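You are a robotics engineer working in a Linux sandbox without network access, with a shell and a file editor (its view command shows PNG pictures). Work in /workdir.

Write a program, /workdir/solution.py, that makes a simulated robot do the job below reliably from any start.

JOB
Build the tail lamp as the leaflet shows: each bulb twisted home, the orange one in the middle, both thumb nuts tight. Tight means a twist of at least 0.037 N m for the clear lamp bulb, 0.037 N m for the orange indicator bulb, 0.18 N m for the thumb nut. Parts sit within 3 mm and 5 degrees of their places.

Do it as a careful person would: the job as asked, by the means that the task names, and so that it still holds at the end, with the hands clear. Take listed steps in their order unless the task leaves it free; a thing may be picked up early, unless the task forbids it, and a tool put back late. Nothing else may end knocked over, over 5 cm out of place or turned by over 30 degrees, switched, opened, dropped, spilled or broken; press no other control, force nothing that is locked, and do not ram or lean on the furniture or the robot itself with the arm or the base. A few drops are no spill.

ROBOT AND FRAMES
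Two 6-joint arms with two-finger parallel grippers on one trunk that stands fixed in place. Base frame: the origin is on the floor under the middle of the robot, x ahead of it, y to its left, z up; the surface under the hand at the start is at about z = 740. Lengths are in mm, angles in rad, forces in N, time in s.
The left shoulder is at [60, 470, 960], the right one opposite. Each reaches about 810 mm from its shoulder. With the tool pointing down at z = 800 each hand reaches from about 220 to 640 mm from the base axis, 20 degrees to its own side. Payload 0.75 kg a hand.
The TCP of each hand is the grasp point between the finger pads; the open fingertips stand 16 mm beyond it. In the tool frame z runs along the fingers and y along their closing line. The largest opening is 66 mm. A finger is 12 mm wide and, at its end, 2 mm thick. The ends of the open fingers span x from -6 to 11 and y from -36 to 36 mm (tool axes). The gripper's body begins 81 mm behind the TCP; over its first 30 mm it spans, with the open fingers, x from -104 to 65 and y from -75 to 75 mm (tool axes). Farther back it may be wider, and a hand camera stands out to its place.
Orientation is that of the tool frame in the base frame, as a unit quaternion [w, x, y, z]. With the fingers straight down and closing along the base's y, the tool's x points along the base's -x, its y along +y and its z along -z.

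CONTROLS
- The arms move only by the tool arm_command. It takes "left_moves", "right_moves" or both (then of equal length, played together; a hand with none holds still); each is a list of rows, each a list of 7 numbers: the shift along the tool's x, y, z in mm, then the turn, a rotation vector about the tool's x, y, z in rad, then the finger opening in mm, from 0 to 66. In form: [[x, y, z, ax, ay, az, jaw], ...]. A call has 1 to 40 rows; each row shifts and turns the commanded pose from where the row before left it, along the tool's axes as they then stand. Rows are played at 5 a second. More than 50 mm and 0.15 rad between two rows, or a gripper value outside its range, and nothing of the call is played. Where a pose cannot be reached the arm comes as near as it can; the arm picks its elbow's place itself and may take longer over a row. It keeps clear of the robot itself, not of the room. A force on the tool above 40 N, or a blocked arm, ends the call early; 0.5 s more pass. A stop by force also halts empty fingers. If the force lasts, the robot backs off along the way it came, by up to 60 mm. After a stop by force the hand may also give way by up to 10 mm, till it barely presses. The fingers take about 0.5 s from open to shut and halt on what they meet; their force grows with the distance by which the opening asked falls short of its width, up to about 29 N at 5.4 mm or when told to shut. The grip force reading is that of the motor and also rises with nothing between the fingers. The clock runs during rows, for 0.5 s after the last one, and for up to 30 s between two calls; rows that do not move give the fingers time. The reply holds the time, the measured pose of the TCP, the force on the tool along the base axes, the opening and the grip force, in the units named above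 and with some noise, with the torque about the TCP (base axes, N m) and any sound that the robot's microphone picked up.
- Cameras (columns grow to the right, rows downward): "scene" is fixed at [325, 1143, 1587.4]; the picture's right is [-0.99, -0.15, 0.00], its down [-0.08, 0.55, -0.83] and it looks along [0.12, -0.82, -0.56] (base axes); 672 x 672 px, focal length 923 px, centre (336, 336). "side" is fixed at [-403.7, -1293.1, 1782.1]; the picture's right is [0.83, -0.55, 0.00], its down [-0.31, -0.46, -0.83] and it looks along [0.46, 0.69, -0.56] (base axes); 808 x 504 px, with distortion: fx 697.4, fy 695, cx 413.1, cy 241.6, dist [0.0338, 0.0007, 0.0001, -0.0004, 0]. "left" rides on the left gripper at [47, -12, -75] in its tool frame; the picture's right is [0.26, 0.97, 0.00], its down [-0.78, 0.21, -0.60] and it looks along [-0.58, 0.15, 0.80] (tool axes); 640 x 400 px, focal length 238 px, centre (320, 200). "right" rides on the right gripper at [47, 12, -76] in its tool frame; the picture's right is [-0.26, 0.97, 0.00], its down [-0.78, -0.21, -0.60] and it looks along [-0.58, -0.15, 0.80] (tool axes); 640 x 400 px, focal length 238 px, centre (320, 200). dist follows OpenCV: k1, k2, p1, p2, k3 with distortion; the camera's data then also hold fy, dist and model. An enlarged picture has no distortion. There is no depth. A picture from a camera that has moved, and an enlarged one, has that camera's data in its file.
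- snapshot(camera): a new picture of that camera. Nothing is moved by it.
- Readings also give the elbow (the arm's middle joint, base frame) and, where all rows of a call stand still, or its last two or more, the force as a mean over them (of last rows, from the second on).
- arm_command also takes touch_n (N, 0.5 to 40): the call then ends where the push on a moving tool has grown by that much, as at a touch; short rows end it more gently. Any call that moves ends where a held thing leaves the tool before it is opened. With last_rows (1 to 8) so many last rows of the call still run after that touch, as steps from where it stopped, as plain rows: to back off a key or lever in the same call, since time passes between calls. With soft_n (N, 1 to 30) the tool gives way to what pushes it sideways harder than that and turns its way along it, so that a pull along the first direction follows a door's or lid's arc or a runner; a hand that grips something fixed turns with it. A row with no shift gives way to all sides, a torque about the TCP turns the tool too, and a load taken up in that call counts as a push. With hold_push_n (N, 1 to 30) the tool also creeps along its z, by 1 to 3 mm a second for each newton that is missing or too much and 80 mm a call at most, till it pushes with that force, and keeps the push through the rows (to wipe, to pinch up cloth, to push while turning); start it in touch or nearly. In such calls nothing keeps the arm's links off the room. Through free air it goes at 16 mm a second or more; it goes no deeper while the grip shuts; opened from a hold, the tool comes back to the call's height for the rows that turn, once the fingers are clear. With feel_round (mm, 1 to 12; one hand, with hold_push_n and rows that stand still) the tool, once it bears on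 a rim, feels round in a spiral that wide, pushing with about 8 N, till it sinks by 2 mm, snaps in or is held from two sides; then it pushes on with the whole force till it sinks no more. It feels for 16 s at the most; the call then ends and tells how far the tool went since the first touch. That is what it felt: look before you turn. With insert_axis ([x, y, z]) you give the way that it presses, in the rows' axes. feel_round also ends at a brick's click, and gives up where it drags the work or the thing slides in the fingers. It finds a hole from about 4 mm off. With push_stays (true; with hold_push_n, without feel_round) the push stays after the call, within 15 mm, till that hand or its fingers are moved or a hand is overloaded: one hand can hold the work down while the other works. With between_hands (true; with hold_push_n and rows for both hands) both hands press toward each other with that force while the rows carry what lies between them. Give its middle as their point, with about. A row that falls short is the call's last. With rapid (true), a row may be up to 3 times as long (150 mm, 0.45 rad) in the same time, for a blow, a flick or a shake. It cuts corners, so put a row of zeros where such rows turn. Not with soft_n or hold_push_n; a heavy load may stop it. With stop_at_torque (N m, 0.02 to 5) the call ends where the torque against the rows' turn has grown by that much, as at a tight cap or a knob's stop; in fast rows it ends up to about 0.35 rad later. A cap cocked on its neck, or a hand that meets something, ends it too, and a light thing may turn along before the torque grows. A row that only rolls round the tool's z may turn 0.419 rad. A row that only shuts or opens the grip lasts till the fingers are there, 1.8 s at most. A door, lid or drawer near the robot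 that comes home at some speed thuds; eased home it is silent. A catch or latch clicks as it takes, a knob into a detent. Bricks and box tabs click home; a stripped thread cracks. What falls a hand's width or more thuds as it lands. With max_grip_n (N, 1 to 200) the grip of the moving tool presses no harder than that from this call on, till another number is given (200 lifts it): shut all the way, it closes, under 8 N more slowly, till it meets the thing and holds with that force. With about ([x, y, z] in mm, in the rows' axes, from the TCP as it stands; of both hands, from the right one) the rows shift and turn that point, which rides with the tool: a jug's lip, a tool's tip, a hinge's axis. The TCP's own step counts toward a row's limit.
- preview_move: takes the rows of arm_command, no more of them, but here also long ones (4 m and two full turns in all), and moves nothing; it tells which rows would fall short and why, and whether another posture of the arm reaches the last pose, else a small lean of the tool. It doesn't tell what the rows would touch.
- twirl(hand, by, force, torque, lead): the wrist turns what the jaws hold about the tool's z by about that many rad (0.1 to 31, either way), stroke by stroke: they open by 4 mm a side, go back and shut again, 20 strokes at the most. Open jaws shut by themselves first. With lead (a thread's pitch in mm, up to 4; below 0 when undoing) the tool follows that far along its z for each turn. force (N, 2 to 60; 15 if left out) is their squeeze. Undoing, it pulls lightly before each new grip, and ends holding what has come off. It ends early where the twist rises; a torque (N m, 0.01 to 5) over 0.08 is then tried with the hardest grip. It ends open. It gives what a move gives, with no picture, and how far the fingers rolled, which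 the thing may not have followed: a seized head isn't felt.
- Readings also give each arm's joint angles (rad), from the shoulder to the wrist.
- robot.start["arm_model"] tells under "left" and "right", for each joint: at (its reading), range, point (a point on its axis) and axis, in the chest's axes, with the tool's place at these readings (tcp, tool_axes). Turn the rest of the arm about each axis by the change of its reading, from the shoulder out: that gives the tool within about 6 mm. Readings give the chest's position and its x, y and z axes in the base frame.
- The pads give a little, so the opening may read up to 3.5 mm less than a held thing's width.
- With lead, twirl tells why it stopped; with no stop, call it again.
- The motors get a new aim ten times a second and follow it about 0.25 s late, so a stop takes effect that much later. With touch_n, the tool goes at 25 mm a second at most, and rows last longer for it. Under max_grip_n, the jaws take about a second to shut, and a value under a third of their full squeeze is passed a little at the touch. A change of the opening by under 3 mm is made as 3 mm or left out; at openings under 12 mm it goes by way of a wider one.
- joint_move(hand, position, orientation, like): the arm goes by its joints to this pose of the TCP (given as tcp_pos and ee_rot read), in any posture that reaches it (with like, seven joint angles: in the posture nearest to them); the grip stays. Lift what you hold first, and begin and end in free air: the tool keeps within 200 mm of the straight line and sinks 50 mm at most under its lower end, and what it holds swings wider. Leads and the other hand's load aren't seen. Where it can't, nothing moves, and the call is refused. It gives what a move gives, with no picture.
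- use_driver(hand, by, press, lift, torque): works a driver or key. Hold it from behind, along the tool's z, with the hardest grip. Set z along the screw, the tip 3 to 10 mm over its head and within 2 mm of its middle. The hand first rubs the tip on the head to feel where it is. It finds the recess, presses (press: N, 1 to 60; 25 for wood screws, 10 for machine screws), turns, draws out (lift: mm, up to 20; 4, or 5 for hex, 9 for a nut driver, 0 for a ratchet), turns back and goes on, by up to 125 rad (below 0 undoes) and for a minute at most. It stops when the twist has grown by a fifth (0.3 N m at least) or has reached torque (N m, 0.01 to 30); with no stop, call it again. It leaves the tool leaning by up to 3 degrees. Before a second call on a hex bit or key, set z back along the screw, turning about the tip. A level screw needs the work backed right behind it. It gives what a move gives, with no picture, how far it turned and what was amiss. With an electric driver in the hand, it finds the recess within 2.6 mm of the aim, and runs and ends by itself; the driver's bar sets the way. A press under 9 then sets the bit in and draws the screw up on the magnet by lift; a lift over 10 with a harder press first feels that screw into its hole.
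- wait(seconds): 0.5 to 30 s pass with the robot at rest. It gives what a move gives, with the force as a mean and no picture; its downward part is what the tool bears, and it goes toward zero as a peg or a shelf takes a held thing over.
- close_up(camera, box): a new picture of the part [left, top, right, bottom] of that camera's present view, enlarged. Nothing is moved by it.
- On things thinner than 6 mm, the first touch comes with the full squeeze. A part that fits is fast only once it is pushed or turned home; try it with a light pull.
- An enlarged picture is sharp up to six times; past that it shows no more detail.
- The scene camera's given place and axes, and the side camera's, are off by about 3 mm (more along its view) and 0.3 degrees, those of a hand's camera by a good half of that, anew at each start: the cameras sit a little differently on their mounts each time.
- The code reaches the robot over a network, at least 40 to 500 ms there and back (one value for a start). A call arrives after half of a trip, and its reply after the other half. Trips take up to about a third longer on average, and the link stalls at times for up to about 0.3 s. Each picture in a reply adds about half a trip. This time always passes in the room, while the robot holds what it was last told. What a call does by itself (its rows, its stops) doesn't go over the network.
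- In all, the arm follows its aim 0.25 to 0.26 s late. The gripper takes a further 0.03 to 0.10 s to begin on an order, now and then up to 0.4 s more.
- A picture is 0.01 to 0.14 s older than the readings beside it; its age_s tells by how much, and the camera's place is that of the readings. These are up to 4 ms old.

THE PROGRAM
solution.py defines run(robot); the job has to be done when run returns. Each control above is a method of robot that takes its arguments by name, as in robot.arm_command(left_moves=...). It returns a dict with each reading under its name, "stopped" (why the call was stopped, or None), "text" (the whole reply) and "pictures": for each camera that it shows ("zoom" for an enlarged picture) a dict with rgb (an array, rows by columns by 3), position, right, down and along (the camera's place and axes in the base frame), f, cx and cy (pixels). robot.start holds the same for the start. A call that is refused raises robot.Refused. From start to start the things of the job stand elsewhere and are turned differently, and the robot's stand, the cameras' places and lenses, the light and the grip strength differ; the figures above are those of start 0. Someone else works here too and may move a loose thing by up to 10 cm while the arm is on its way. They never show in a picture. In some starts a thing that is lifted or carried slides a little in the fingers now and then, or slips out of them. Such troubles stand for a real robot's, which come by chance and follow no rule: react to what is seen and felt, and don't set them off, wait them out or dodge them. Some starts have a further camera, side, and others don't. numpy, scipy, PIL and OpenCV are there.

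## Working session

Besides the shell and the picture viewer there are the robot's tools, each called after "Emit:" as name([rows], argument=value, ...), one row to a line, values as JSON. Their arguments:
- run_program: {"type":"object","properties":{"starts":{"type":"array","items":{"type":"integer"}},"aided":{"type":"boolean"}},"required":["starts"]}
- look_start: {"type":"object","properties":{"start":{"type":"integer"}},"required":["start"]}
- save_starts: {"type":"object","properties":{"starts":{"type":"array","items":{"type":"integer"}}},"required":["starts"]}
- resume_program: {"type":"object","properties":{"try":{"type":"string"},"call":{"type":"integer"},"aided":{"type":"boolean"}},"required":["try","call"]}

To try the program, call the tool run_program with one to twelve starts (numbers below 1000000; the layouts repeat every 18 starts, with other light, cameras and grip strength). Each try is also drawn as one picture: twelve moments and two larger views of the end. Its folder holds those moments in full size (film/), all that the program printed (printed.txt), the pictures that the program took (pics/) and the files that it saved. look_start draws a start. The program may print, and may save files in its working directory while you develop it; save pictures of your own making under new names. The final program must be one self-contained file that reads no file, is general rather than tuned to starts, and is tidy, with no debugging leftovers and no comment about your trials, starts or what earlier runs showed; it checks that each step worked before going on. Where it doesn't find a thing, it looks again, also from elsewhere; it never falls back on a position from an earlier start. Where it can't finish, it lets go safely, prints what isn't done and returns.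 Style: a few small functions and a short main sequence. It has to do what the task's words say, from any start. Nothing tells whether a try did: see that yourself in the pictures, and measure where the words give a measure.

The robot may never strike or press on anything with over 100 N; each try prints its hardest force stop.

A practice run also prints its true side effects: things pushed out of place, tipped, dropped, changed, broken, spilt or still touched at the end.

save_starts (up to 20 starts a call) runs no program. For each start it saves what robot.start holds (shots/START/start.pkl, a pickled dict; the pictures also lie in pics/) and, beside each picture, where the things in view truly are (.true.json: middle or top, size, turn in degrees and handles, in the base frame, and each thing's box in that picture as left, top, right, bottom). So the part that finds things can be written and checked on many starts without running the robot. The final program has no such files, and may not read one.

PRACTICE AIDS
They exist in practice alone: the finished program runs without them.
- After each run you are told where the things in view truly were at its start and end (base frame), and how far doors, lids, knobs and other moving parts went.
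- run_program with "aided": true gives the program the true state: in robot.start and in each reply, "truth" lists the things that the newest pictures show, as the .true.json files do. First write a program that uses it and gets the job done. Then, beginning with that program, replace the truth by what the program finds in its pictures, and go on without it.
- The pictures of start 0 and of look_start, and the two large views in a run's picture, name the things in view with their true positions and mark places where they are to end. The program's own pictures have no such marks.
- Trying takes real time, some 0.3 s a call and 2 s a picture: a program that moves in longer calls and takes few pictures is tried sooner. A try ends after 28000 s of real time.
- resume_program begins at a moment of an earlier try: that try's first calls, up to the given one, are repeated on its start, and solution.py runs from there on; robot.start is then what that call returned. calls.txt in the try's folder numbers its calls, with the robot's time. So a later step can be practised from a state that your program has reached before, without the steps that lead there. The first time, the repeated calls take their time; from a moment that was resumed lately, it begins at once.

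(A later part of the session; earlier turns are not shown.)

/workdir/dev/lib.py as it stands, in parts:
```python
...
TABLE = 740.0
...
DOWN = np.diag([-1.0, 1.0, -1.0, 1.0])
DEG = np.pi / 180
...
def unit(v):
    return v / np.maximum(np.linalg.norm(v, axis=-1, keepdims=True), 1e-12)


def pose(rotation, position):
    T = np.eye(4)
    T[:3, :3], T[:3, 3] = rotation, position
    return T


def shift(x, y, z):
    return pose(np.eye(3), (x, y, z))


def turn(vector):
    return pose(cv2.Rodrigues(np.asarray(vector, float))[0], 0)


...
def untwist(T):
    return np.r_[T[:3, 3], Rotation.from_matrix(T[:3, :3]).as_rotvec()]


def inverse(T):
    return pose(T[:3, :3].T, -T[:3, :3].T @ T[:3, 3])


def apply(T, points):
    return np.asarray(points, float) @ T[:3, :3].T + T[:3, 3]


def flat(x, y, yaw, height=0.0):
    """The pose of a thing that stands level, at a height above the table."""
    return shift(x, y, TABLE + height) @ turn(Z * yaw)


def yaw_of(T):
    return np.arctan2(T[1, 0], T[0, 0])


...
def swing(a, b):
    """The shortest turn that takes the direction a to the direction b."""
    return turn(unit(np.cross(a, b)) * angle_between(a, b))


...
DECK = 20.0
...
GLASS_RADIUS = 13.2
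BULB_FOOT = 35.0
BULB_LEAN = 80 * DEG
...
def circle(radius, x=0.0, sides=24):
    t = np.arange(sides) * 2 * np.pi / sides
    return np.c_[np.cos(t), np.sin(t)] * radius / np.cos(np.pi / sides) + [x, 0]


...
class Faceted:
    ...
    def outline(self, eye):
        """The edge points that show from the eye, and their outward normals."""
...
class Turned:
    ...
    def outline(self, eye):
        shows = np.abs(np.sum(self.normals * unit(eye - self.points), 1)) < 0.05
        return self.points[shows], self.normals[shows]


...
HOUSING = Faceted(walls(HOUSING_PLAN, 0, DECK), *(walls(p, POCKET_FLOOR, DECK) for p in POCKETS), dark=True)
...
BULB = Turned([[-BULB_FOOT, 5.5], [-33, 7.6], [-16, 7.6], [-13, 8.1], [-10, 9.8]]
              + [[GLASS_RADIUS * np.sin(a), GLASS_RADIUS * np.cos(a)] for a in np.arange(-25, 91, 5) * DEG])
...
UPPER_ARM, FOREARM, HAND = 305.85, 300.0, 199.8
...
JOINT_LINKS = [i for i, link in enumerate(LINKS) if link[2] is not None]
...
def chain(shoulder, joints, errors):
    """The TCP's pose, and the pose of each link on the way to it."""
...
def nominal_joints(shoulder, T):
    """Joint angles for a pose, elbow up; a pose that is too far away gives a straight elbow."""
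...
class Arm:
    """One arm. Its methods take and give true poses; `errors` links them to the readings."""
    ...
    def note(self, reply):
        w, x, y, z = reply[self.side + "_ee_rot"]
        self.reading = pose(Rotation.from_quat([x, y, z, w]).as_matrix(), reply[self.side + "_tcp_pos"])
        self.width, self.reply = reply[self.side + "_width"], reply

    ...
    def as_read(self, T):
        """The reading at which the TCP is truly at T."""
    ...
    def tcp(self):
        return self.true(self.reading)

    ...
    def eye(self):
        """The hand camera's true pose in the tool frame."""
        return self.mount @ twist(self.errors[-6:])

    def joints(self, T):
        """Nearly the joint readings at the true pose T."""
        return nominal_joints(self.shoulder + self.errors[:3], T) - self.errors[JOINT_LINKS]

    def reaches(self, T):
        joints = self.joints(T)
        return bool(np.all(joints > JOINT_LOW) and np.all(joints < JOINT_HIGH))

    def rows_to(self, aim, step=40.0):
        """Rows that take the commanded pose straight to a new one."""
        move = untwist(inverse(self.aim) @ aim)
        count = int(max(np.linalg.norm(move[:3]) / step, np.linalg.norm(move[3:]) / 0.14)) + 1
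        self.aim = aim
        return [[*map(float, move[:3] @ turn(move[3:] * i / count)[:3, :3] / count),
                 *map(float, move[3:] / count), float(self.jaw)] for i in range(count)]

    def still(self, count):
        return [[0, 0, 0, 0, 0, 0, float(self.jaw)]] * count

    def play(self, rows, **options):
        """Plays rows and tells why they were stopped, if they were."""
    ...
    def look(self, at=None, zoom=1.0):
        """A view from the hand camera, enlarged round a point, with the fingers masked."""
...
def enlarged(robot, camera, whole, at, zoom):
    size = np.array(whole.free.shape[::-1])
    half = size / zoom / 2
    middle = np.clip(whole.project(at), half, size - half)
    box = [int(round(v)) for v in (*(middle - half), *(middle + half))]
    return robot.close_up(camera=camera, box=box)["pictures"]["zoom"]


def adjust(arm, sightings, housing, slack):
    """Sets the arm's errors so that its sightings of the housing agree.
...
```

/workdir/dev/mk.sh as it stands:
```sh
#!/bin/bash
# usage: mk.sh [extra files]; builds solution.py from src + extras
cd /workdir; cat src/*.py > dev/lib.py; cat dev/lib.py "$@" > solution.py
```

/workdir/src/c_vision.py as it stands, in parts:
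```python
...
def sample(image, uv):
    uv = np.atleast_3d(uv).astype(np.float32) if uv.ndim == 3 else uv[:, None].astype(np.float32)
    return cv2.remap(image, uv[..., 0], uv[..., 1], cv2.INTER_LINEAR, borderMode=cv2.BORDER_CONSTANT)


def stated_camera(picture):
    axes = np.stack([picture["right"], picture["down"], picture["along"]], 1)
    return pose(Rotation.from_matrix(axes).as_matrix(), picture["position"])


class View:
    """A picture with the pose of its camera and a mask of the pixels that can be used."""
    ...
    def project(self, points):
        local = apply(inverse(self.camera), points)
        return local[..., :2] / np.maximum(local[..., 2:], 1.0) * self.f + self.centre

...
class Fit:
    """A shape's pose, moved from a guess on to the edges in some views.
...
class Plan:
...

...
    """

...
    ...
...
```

View /workdir/tmp/m.png

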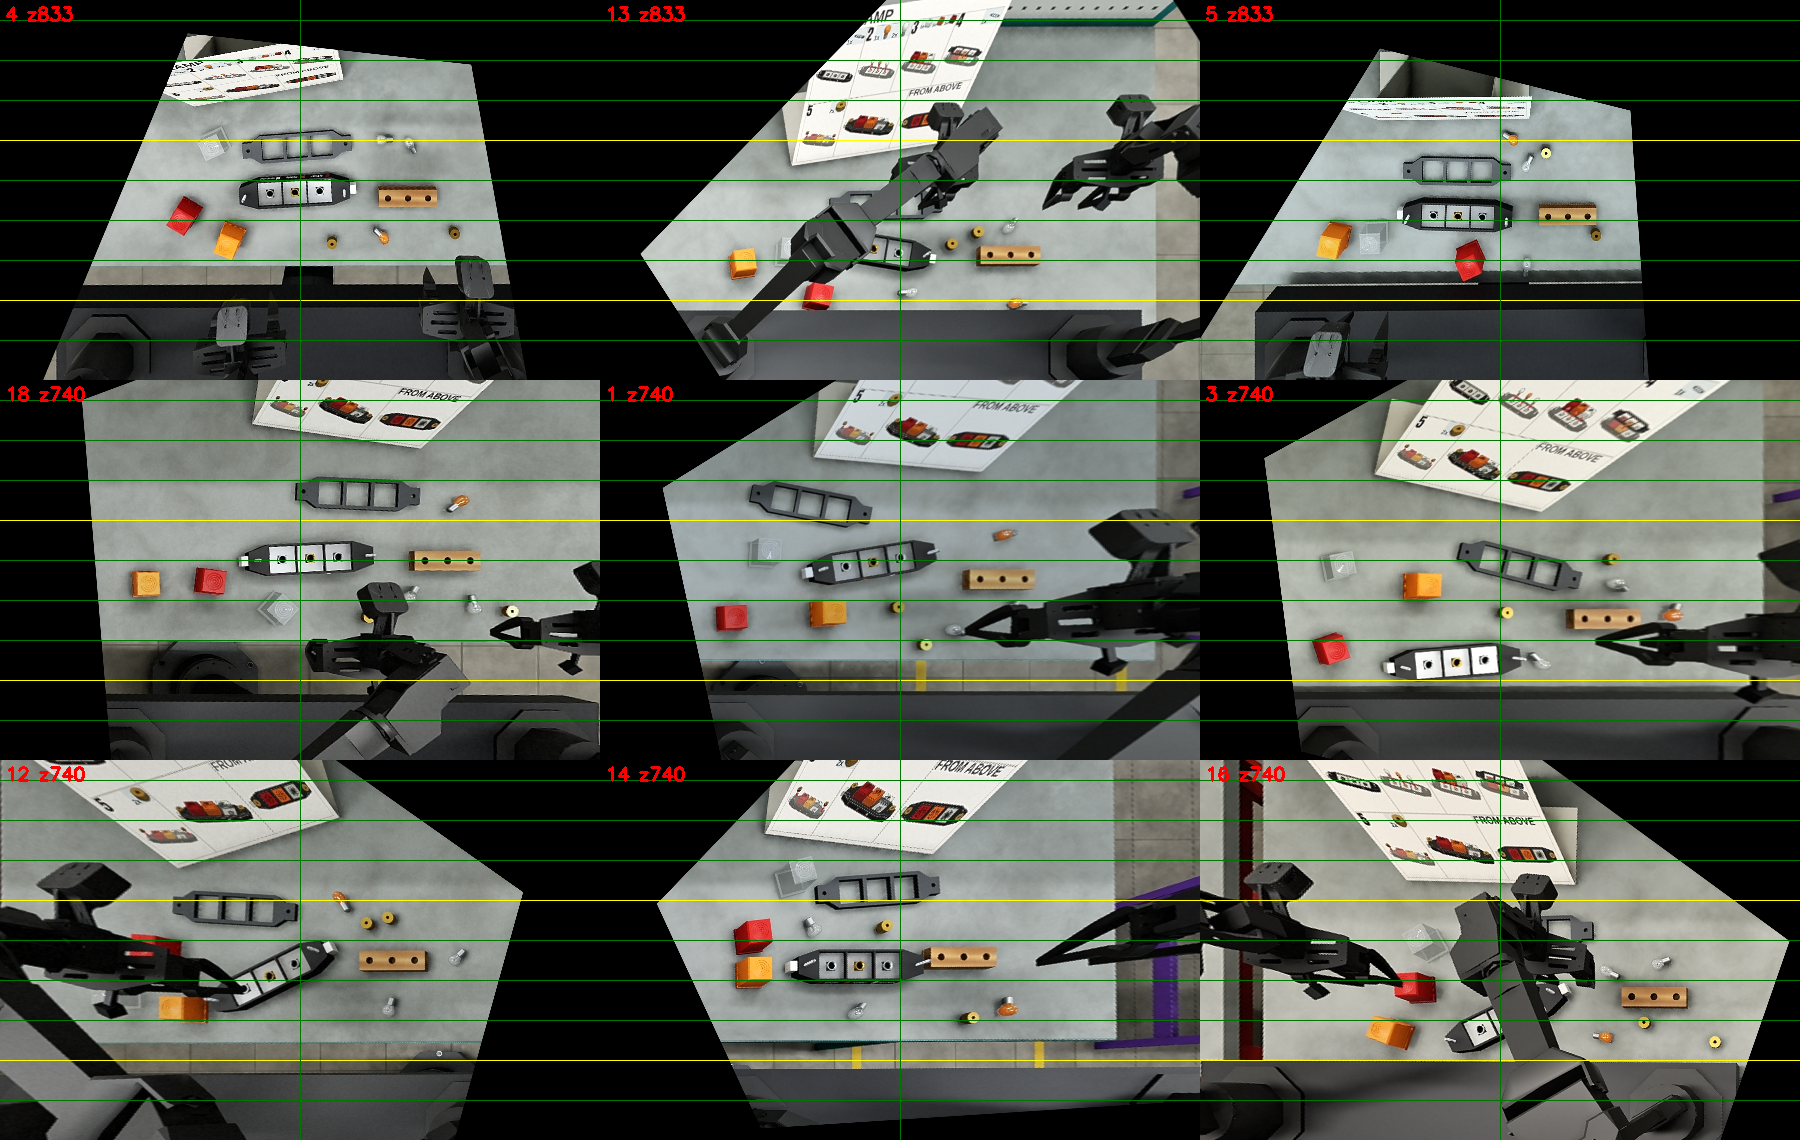

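```bash
cd /workdir
cat >> src/c_vision.py <<'E'
class Plan:
    """The edges in some views, laid on to a level grid of 1 mm cells at a height above the table.

    Each edge is a complex number whose angle is twice that of the edge and whose size is 1 at most.
    """

    def __init__(self, views, low, high, height):
        self.low = np.array(low, float)
        shape = [fft.next_fast_len(int(n)) for n in np.subtract(high, low)]
        grid = np.dstack([*(np.indices(shape) + self.low[:, None, None]), np.full(shape, TABLE + height)])
        total, self.seen = np.zeros(shape, np.complex64), np.zeros(shape, np.float32)
        for view in views:
            uv = view.project(grid)
            image = sample(view.image, uv)
            slope = (cv2.Sobel(image, -1, 0, 1) + 1j * cv2.Sobel(image, -1, 1, 0)) / (8 * view.grain)
            ray = grid - view.camera[:3, 3]
            weight = cv2.erode(sample(view.free, uv), np.ones((3, 3))) * (ray[..., 2] ** 2 / np.sum(ray ** 2, -1)) ** 2
            total += weight * np.mean(slope ** 2, -1) / (np.mean(np.abs(slope) ** 2, -1) + 9)
            self.seen += weight
        self.edges = total / (self.seen + 1e-3)

    def search(self, shape, resting, yaws, count):
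        """The best matches of a shape that lies in its resting pose, as (score, pose)."""
        point, normal = shape.outline(apply(inverse(resting), Z * 1e5))
        spectrum, scores = fft.fft2(self.edges), []
        for yaw in yaws:
            T = turn(Z * yaw) @ resting
            template = np.zeros_like(self.edges)
            cell, out = np.round(apply(T, point)).astype(int), normal @ T[:3, :3].T
            np.add.at(template, (cell[:, 0], cell[:, 1]), (out[:, 0] + 1j * out[:, 1]) ** 2 / len(point))
            scores.append(fft.ifft2(spectrum * np.conj(fft.fft2(template))).real)
        best, which, matches = np.max(scores, 0), np.argmax(scores, 0), []
        for _ in range(count):
            i, j = np.unravel_index(best.argmax(), best.shape)
            matches.append((float(best[i, j]), flat(*(self.low + (i, j)), yaws[which[i, j]]) @ resting))
            cv2.circle(best, (int(j), int(i)), 15, -1, -1)
        return matches


E
cat > dev/x0.py <<'E'
import pickle, time
np.set_printoptions(precision=1,suppress=True,linewidth=200)
LYING = shift(0,0,GLASS_RADIUS) @ turn(Y*BULB_LEAN)
LEVEL=[3,3,.3,.003,.003,.1]
def save(name,view,items=(),sc=1):
    im=cv2.resize(np.clip(view.image,0,255).astype(np.uint8)[:,:,::-1],None,fx=sc,fy=sc).copy()
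    for shape,T in items:
        P,_=shape.outline(apply(inverse(T),view.camera[:3,3]))
        for u in view.project(apply(T,P)):
            if np.abs(u).max()<5000: cv2.circle(im,tuple(int((x+.5)*sc) for x in u),0 if sc==1 else 1,(0,255,0),-1)
    cv2.imwrite(name+'.png',im)
def truth(r,name): return [t for t in r['truth'] if name in t['name']]
def tshow(robot,*names):
    r=robot.snapshot(camera='scene'); print('   truth',[(t['name'][:11],t['centre'],t['yaw'],t['tilt']) for n in names for t in truth(r,n)])
def tpose(t): return flat(*t['centre'][:2],t['yaw']*DEG)
def jgo(a,T,rest=1):
    q0=nominal_joints(a.shoulder,a.aim); q1=nominal_joints(a.shoulder,a.as_read(T)); n=int(np.max(np.abs(q1-q0)*[1.6,1.6,1.2,1.2,1.2,1])/.115)+1; rows=[]
    for i in range(1,n+1): rows+=a.rows_to(chain(a.shoulder,q0+(q1-q0)*i/n,0*a.errors)[0],48)
    s=a.play(rows+a.still(rest))
    if s: print('STOP',s)
def go(a,T,step=20,rest=1,**k):
    s=a.play(a.rows_to(a.as_read(T),step)+a.still(rest),**k)
    if s: print('STOP',s)
def nudge(a,D,step=10,rest=0,**k):
    now=a.tcp; e=inverse(now)@D@now
    s=a.play(a.rows_to(a.aim@e,step)+a.still(rest),**k)
    if s: print('STOP',s)
def settle(a,T,tol=.6,ztol=1.5,n=14):
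    for i in range(n):
        now=a.tcp; e=T[:3,3]-now[:3,3]; w=untwist(T@inverse(now))[3:]
        if np.hypot(*e[:2])<tol and abs(e[2])<ztol and np.linalg.norm(w)<.02: break
        if abs(e[2])<ztol and np.linalg.norm(w)<.012 and np.hypot(*e[:2])<2.5: e=e*[1,1,.3]; w=np.cross(now[:3,2],e)/HAND+now[:3,2]*(w@now[:3,2])
        nudge(a,shift(*(now[:3,3]+.8*e))@turn(.8*w)@shift(*-now[:3,3]))
    print('   settle',i,T[:3,3]-a.tcp[:3,3])
def st(a,tag): print(tag,a.tcp[:3,3],'F',a.reply[a.side+'_force'],'M',a.reply[a.side+'_moment'],'w',a.width,a.reply[a.side+'_grip_force'],'|',' '.join(l for l in a.reply['text'].split('\n') if not l.startswith(('left','right','chest','time'))))
def grip(a,w,**k):
    a.jaw=w; a.play(a.still(2),**k)
def aimed(a,target,dist,az,el,roll,pix=(320,75)):
    d=np.array([np.cos(az)*np.cos(el),np.sin(az)*np.cos(el),-np.sin(el)])
    ray=a.eye[:3,:3]@unit(np.array([(pix[0]-320)/238,(pix[1]-200)/238,1]))
    R=swing(-Z,d)@turn(Z*roll)@DOWN@swing(ray,Z)
    return shift(*(target-dist*d-R[:3,:3]@a.eye[:3,3]))@R
def calibrate(a,H,slack):
    rng=np.random.default_rng(0); C=[]
    for _ in range(3000):
        T=aimed(a,apply(H,[0,0,20]),rng.uniform(190,330),rng.uniform(-np.pi,np.pi),rng.uniform(.7,1.57),rng.uniform(-np.pi,np.pi))
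        q=a.joints(T)
        if a.reaches(T) and T[2,3]>840 and T[2,2]<-.7 and abs(q[3])<1.2 and q[4]>.35 and T[0,3]<H[0,3]+60 and T[0,3]>230: C.append((q,T))
        if len(C)>=150: break
    ch=[C[0]]
    while len(ch)<12: ch.append(max(C,key=lambda c:min(np.linalg.norm((c[0]-d[0])*[2,1,1,1,1.5,.5]) for d in ch)))
    ch.sort(key=lambda c:c[0][5]); S=[]
    for q,T in ch:
        jgo(a,T,2); v=a.look(); G=H
        if len(S)<3:
            G=Plan([v],H[:2,3]-240,H[:2,3]+240,18).search(HOUSING,np.eye(4),yaw_of(H)+np.arange(-8,9,2)*DEG,1)[0][1]
        f=Fit(HOUSING,[v],G,[20,20,20,.1,.1,.1],(8,6,4,3,2,1.2,.8))
        if f.quality>.7 and f.support>60:
            S.append((nominal_joints(a.shoulder,a.reading),inverse(v.camera)@f.pose,f.information)); H2,m=adjust(a,S,H,.01)
        else: print('bad',f.quality,f.support)
    H2,m=adjust(a,S,H,slack); print('cal',a.side,m,a.errors[JOINT_LINKS]/DEG,a.eye[:3,3])
    return H2
def park(a): jgo(a,shift(300,a.outward*560,1000)@turn(Z*a.outward*.35)@DOWN)
def setup(robot,sides):
    A={k:Arm(robot,k) for k in('left','right')}
    for a in A.values(): park(a)
    r=robot.snapshot(camera='scene'); H=tpose(truth(r,'housing')[0])@shift(8.5,0,0)
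    for k in sides: calibrate(A[k],H,.01); park(A[k])
    return A,H,r
def spy(robot,name,at,cam='scene',z=5):
    p=robot.start['pictures'][cam]; q=enlarged(robot,cam,View(p,stated_camera(p)),at,z); cv2.imwrite(name+'.png',q['rgb'][:,:,::-1])
E
cat > dev/x1.py <<'E'
def run(robot):
    A,H,r=setup(robot,['right']); a=A['right']
    c=np.array(truth(r,'orange indicator')[0]['centre'])
    jgo(a,shift(c[0],c[1],860)@DOWN); v=a.look(c,2)
    s,B=Plan([v],c[:2]-60,c[:2]+60,11).search(BULB,LYING,np.arange(0,360,8)*DEG,1)[0]
    f=Fit(BULB,[v],B,[.3,3,3,.2,.01,.01]); B=f.pose; print('bulb',s,f.quality,B[:3,3],B[:3,2]*100,c); save('b0',v,[(BULB,B)])
    G=turn(-Y*45*DEG)@turn(X*np.pi)@shift(-2,0,-8)
    if (B@G)[2,0]<0: G=turn(-Y*45*DEG)@turn(Y*np.pi)@shift(-2,0,-8)
    print('pick',a.joints(B@G)*57,a.reaches(B@G),(B@G)[:3,:3]*100)
    a.jaw=46; jgo(a,shift(0,0,90)@B@G); go(a,shift(0,0,8)@B@G); settle(a,B@G,1.2,1.2); spy(robot,'s1',B[:3,3]); save('b1',a.look(B[:3,3],2),[(BULB,B)])
    grip(a,0,max_grip_n=15); st(a,'gripped'); go(a,shift(0,0,80)@B@G); st(a,'lifted')
    opts=[H@turn(Z*y)@shift(0,0,DECK+BULB_FOOT) for y in np.arange(0,360,15)*DEG]
    P=min((P for P in opts if a.reaches(P@G)),key=lambda P:abs(a.joints(P@G)[5])+abs(a.joints(P@G)[3]))
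    print('place',a.joints(P@G)*57)
    jgo(a,shift(0,0,60)@P@G); go(a,shift(0,0,12)@P@G)
    held=a.tcp@inverse(G); v=a.look(apply(held,[0,0,-15]),2); held=a.tcp@inverse(G)
    f=Fit(BULB,[v],held,[2,.5,2,.05,.2,.001]); G2=inverse(f.pose)@a.tcp; print('inhand',f.quality,untwist(inverse(held)@f.pose)*[1,1,1,57,57,57]); save('b2',v,[(BULB,f.pose),(HOUSING,H)])
    v=a.look(); f=Fit(HOUSING,[v],H,LEVEL); print('H',f.quality,untwist(inverse(H)@f.pose)); save('b3',v,[(HOUSING,f.pose)]); P=f.pose@inverse(H)@P; H=f.pose
    settle(a,shift(0,0,2)@P@G2); spy(robot,'s2',P[:3,3])
    for i in range(8):
        nudge(a,shift(0,0,-3),rest=1); print('  rel',(a.tcp@inverse(G2))[:3,3]-P[:3,3],end=' '); st(a,'down')
    spy(robot,'s3',P[:3,3]); tshow(robot,'indicator','housing')
    grip(a,46); nudge(a,shift(*-50*a.tcp[:3,2])); tshow(robot,'indicator','housing'); nudge(a,shift(0,0,40))
    T=shift(*H[:2,3],TABLE+44)@DOWN
    jgo(a,shift(0,0,60)@T); v=a.look(T[:3,3],2); f=Fit(BULB,[v],H@shift(0,0,37),[.3,.3,4,.02,.02,.001]); print('standing',f.quality,untwist(inverse(H)@f.pose)); save('b4',v,[(BULB,f.pose),(HOUSING,H)])
    go(a,shift(0,0,5)@T); settle(a,T,.8); spy(robot,'s4',P[:3,3])
    grip(a,0,max_grip_n=12); st(a,'grip'); tshow(robot,'indicator','housing')
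    for i in range(10):
        a.play(a.rows_to(a.aim@turn(Z*.25))+a.still(2)); st(a,'roll'); tshow(robot,'indicator','housing')
    a.note(robot.twirl(hand='right',by=6,force=15,torque=.06)); st(a,'twirl'); tshow(robot,'indicator','housing')
    a.aim=a.reading; a.jaw=46; nudge(a,shift(0,0,60)); spy(robot,'s5',P[:3,3])
E
dev/mk.sh dev/x0.py dev/x1.py
```

```text
(no output)
```

Emit:
run_program(starts=[10], aided=true)

```text
start 10: the program ran to its end; ended at 176 s after 112 calls; force stops 0; side effects: none; picture: runs/010_start10/film.png
truly, at the start (base frame, mm): lamp housing middle [408.0, 12.0, 763.0], turned -96.0 degrees; red lens middle [354.0, 449.0, 762.0], turned -112.0 degrees; orange lens middle [271.0, 101.0, 762.0], turned 84.0 degrees; clear lens middle [399.0, 303.0, 762.0], turned 180.0 degrees; lamp bezel middle [549.0, 190.0, 744.0], turned 91.0 degrees; clear lamp bulb middle [552.0, -198.0, 751.0], turned -138.0 degrees; orange indicator bulb middle [494.0, -142.0, 751.0], turned -125.0 degrees; clear lamp bulb middle [308.0, -406.0, 751.0], turned 108.0 degrees; thumb nut middle [282.0, -41.0, 748.0], turned 138.0 degrees; thumb nut middle [551.0, -39.0, 748.0], turned -149.0 degrees; bulb block middle [400.0, -290.0, 748.0], turned -90.0 degrees
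truly, at the end (base frame, mm): lamp housing middle [408.0, 12.0, 763.0], turned -96.0 degrees; red lens middle [354.0, 449.0, 762.0], turned -112.0 degrees; orange lens middle [271.0, 101.0, 762.0], turned 84.0 degrees; clear lens middle [399.0, 303.0, 762.0], turned 180.0 degrees; lamp bezel middle [549.0, 190.0, 744.0], turned 91.0 degrees; clear lamp bulb middle [552.0, -198.0, 751.0], turned -138.0 degrees; orange indicator bulb middle [485.0, -143.0, 751.0], turned -176.0 degrees; clear lamp bulb middle [308.0, -406.0, 751.0], turned 108.0 degrees; thumb nut middle [282.0, -41.0, 748.0], turned 138.0 degrees; thumb nut middle [551.0, -39.0, 748.0], turned -149.0 degrees; bulb block middle [400.0, -290.0, 748.0], turned -90.0 degrees; leaflet middle [775.0, 1.0, 873.0], turned -71.0 degrees
0, 12.0, 763.0], -96.0, 0)]
standing 0.60707974 [-0.1 -0.1 37.4 -0.   0.   0. ]
   settle 4 [-0.3 -0.3 -1.2]
grip [407.4   5.9 784.5] F [-0.3, 0.3, 1.5] M [-0.02, 0.08, -0.09] w 0.0 25.4 | 
   truth [('orange indi', [485.0, -143.0, 751.0], -176.0, 80), ('lamp housin', [408.0, 12.0, 763.0], -96.0, 0)]
roll [407.1   6.4 784.3] F [0.9, 0.2, 1.6] M [-0.04, -0.04, 0.13] w 0.0 25.9 | 
   truth [('orange indi', [485.0, -143.0, 751.0], -176.0, 80), ('lamp housin', [408.0, 12.0, 763.0], -96.0, 0)]
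roll [407.1   5.2 782. ] F [4.3, 4.3, 0.2] M [-0.07, 0.01, 0.17] w 0.0 26.0 | 
   truth [('orange indi', [485.0, -143.0, 751.0], -176.0, 80), ('lamp housin', [408.0, 12.0, 763.0], -96.0, 0)]
roll [406.7   5.5 781.4] F [6.9, 9.1, 0.2] M [-0.13, 0.01, 0.13] w 0.0 25.3 | 
   truth [('orange indi', [485.0, -143.0, 751.0], -176.0, 80), ('lamp housin', [408.0, 12.0, 763.0], -96.0, 0)]
roll [406.4   5.8 781.6] F [-1.2, -2.5, -0.3] M [0.11, 0.02, 0.12] w 0.0 25.6 | 
   truth [('orange indi', [485.0, -143.0, 751.0], -176.0, 80), ('lamp housin', [408.0, 12.0, 763.0], -96.0, 0)]
roll [406.5   4.8 781.6] F [-6.2, -9.0, 0.8] M [0.12, -0.01, 0.15] w 0.0 25.8 | 
   truth [('orange indi', [485.0, -143.0, 751.0], -176.0, 80), ('lamp housin', [408.0, 12.0, 763.0], -96.0, 0)]
roll [406.    4.8 782.8] F [-10.6, -14.9, 1.6] M [0.04, -0.12, 0.18] w 0.0 25.7 | 
   truth [('orange indi', [485.0, -143.0, 751.0], -176.0, 80), ('lamp housin', [408.0, 12.0, 763.0], -96.0, 0)]
roll [406.8   5.7 781.4] F [-1.0, -1.3, 0.2] M [0.0, -0.11, 0.17] w 0.0 26.0 | 
   truth [('orange indi', [485.0, -143.0, 751.0], -176.0, 80), ('lamp housin', [408.0, 12.0, 763.0], -96.0, 0)]
roll [405.9   5.2 781.5] F [-4.4, -6.4, 0.4] M [0.07, -0.13, 0.17] w 0.0 25.5 | 
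   truth [('orange indi', [485.0, -143.0, 751.0], -176.0, 80), ('lamp housin', [408.0, 12.0, 763.0], -96.0, 0)]
roll [406.3   5.9 781.2] F [6.6, 10.0, -0.7] M [-0.18, -0.01, 0.14] w 0.0 26.3 | 
   truth [('orange indi', [485.0, -143.0, 751.0], -176.0, 80), ('lamp housin', [408.0, 12.0, 763.0], -96.0, 0)]
roll [404.    5.6 781.2] F [-8.1, -11.6, 1.4] M [0.04, -0.12, 0.16] w 0.0 26.0 | 
   truth [('orange indi', [485.0, -143.0, 751.0], -176.0, 80), ('lamp housin', [408.0, 12.0, 763.0], -96.0, 0)]
twirl [404.5   5.4 781.4] F [-8.5, -10.9, 0.1] M [0.01, -0.13, 0.15] w 0.0 25.5 | fingers rolled: 0.0 strokes: 0 stopped: the jaws are shut, and hold nothing
   truth [('orange indi', [485.0, -143.0, 751.0], -176.0, 80), ('lamp housin', [408.0, 12.0, 763.0], -96.0, 0)]
```

```bash
cd /workdir; ls; head -c 6000 runs/010_start10/printed.txt
```

```text
dev
pics
runs
shots
solution.py
src
start0
tmp
cal right [2.2 8.  0.8 2.2 3.6 5.3 2.7 5.1 3.6 7.3 3.7 0.8] [-0.  -0.2 -0.2  0.8  2.6  0.8] [ 46.9  12.2 -76.9]
bulb 0.8863569498062134 0.8588327 [ 492.7 -131.2  752.9] [-4.7 98.4 17.3] [ 494. -142.  751.]
pick [ 47.6  92.7   0.8 -26.8 107.2 -49. ] False [[  2.9 -99.9   3.7]
 [-81.8  -4.5 -57.3]
 [ 57.4  -1.4 -81.9]]
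   settle 13 [ 14.1  15.2 -11.5]
gripped [ 479.7 -144.3  769.6] F [-8.5, -10.7, 10.9] M [-0.06, -0.03, 0.16] w 0.0 10.4 | 
lifted [ 298.5 -374.8  959.2] F [5.9, 6.1, 0.4] M [0.03, -0.13, -0.07] w 0.0 10.8 | 
place [ 68.6  69.5  43.9 -48.1  70.5 105.8]
inhand 0.050919425 [-0.4 -0.1 -0.4 -0.5  1.8 -0. ]
H 0.0 [0. 0. 0. 0. 0. 0.]
   settle 8 [0.1 0.2 0.5]
  rel [-0.1  0.1  0.1] down [403.3   5.1 802.4] F [-4.6, -8.6, 3.3] M [-0.07, -0.05, -0.11] w 0.0 10.6 | 
  rel [-0.3 -0.2 -2.5] down [403.1   4.8 799.9] F [-3.5, -8.1, 4.1] M [-0.12, -0.01, 0.0] w 0.0 10.5 | 
  rel [-0.4 -0.3 -5.7] down [403.    4.7 796.6] F [-3.6, -8.0, 3.4] M [-0.18, 0.06, -0.01] w 0.0 11.0 | 
  rel [ -0.7  -1.4 -10.4] down [402.7   3.7 792. ] F [-5.9, -14.4, 5.1] M [-0.15, 0.09, -0.01] w 0.0 11.1 | 
  rel [ -0.9  -1.7 -13.8] down [402.5   3.4 788.6] F [-4.9, -13.4, 4.6] M [-0.12, 0.14, -0.05] w 0.0 10.9 | 
  rel [ -0.8  -1.3 -15.5] down [402.6   3.8 786.9] F [-4.1, -11.6, 4.0] M [-0.07, 0.12, -0.03] w 0.0 10.6 | 
  rel [ -0.8  -1.9 -18.6] down [402.7   3.2 783.7] F [-6.1, -15.2, 4.2] M [-0.11, 0.14, -0.04] w 0.0 11.5 | 
  rel [ -0.6  -1.6 -22.3] down [402.8   3.5 780.1] F [-6.1, -14.6, 4.6] M [-0.12, 0.13, -0.02] w 0.0 10.9 | 
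   truth [('orange indi', [485.0, -143.0, 751.0], -176.0, 80), ('lamp housin', [408.0, 12.0, 763.0], -96.0, 0)]
   truth [('orange indi', [485.0, -143.0, 751.0], -176.0, 80), ('lamp housin', [408.0, 12.0, 763.0], -96.0, 0)]
standing 0.60707974 [-0.1 -0.1 37.4 -0.   0.   0. ]
   settle 4 [-0.3 -0.3 -1.2]
grip [407.4   5.9 784.5] F [-0.3, 0.3, 1.5] M [-0.02, 0.08, -0.09] w 0.0 25.4 | 
   truth [('orange indi', [485.0, -143.0, 751.0], -176.0, 80), ('lamp housin', [408.0, 12.0, 763.0], -96.0, 0)]
roll [407.1   6.4 784.3] F [0.9, 0.2, 1.6] M [-0.04, -0.04, 0.13] w 0.0 25.9 | 
   truth [('orange indi', [485.0, -143.0, 751.0], -176.0, 80), ('lamp housin', [408.0, 12.0, 763.0], -96.0, 0)]
roll [407.1   5.2 782. ] F [4.3, 4.3, 0.2] M [-0.07, 0.01, 0.17] w 0.0 26.0 | 
   truth [('orange indi', [485.0, -143.0, 751.0], -176.0, 80), ('lamp housin', [408.0, 12.0, 763.0], -96.0, 0)]
roll [406.7   5.5 781.4] F [6.9, 9.1, 0.2] M [-0.13, 0.01, 0.13] w 0.0 25.3 | 
   truth [('orange indi', [485.0, -143.0, 751.0], -176.0, 80), ('lamp housin', [408.0, 12.0, 763.0], -96.0, 0)]
roll [406.4   5.8 781.6] F [-1.2, -2.5, -0.3] M [0.11, 0.02, 0.12] w 0.0 25.6 | 
   truth [('orange indi', [485.0, -143.0, 751.0], -176.0, 80), ('lamp housin', [408.0, 12.0, 763.0], -96.0, 0)]
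roll [406.5   4.8 781.6] F [-6.2, -9.0, 0.8] M [0.12, -0.01, 0.15] w 0.0 25.8 | 
   truth [('orange indi', [485.0, -143.0, 751.0], -176.0, 80), ('lamp housin', [408.0, 12.0, 763.0], -96.0, 0)]
roll [406.    4.8 782.8] F [-10.6, -14.9, 1.6] M [0.04, -0.12, 0.18] w 0.0 25.7 | 
   truth [('orange indi', [485.0, -143.0, 751.0], -176.0, 80), ('lamp housin', [408.0, 12.0, 763.0], -96.0, 0)]
roll [406.8   5.7 781.4] F [-1.0, -1.3, 0.2] M [0.0, -0.11, 0.17] w 0.0 26.0 | 
   truth [('orange indi', [485.0, -143.0, 751.0], -176.0, 80), ('lamp housin', [408.0, 12.0, 763.0], -96.0, 0)]
roll [405.9   5.2 781.5] F [-4.4, -6.4, 0.4] M [0.07, -0.13, 0.17] w 0.0 25.5 | 
   truth [('orange indi', [485.0, -143.0, 751.0], -176.0, 80), ('lamp housin', [408.0, 12.0, 763.0], -96.0, 0)]
roll [406.3   5.9 781.2] F [6.6, 10.0, -0.7] M [-0.18, -0.01, 0.14] w 0.0 26.3 | 
   truth [('orange indi', [485.0, -143.0, 751.0], -176.0, 80), ('lamp housin', [408.0, 12.0, 763.0], -96.0, 0)]
roll [404.    5.6 781.2] F [-8.1, -11.6, 1.4] M [0.04, -0.12, 0.16] w 0.0 26.0 | 
   truth [('orange indi', [485.0, -143.0, 751.0], -176.0, 80), ('lamp housin', [408.0, 12.0, 763.0], -96.0, 0)]
twirl [404.5   5.4 781.4] F [-8.5, -10.9, 0.1] M [0.01, -0.13, 0.15] w 0.0 25.5 | fingers rolled: 0.0 strokes: 0 stopped: the jaws are shut, and hold nothing
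   truth [('orange indi', [485.0, -143.0, 751.0], -176.0, 80), ('lamp housin', [408.0, 12.0, 763.0], -96.0, 0)]
```

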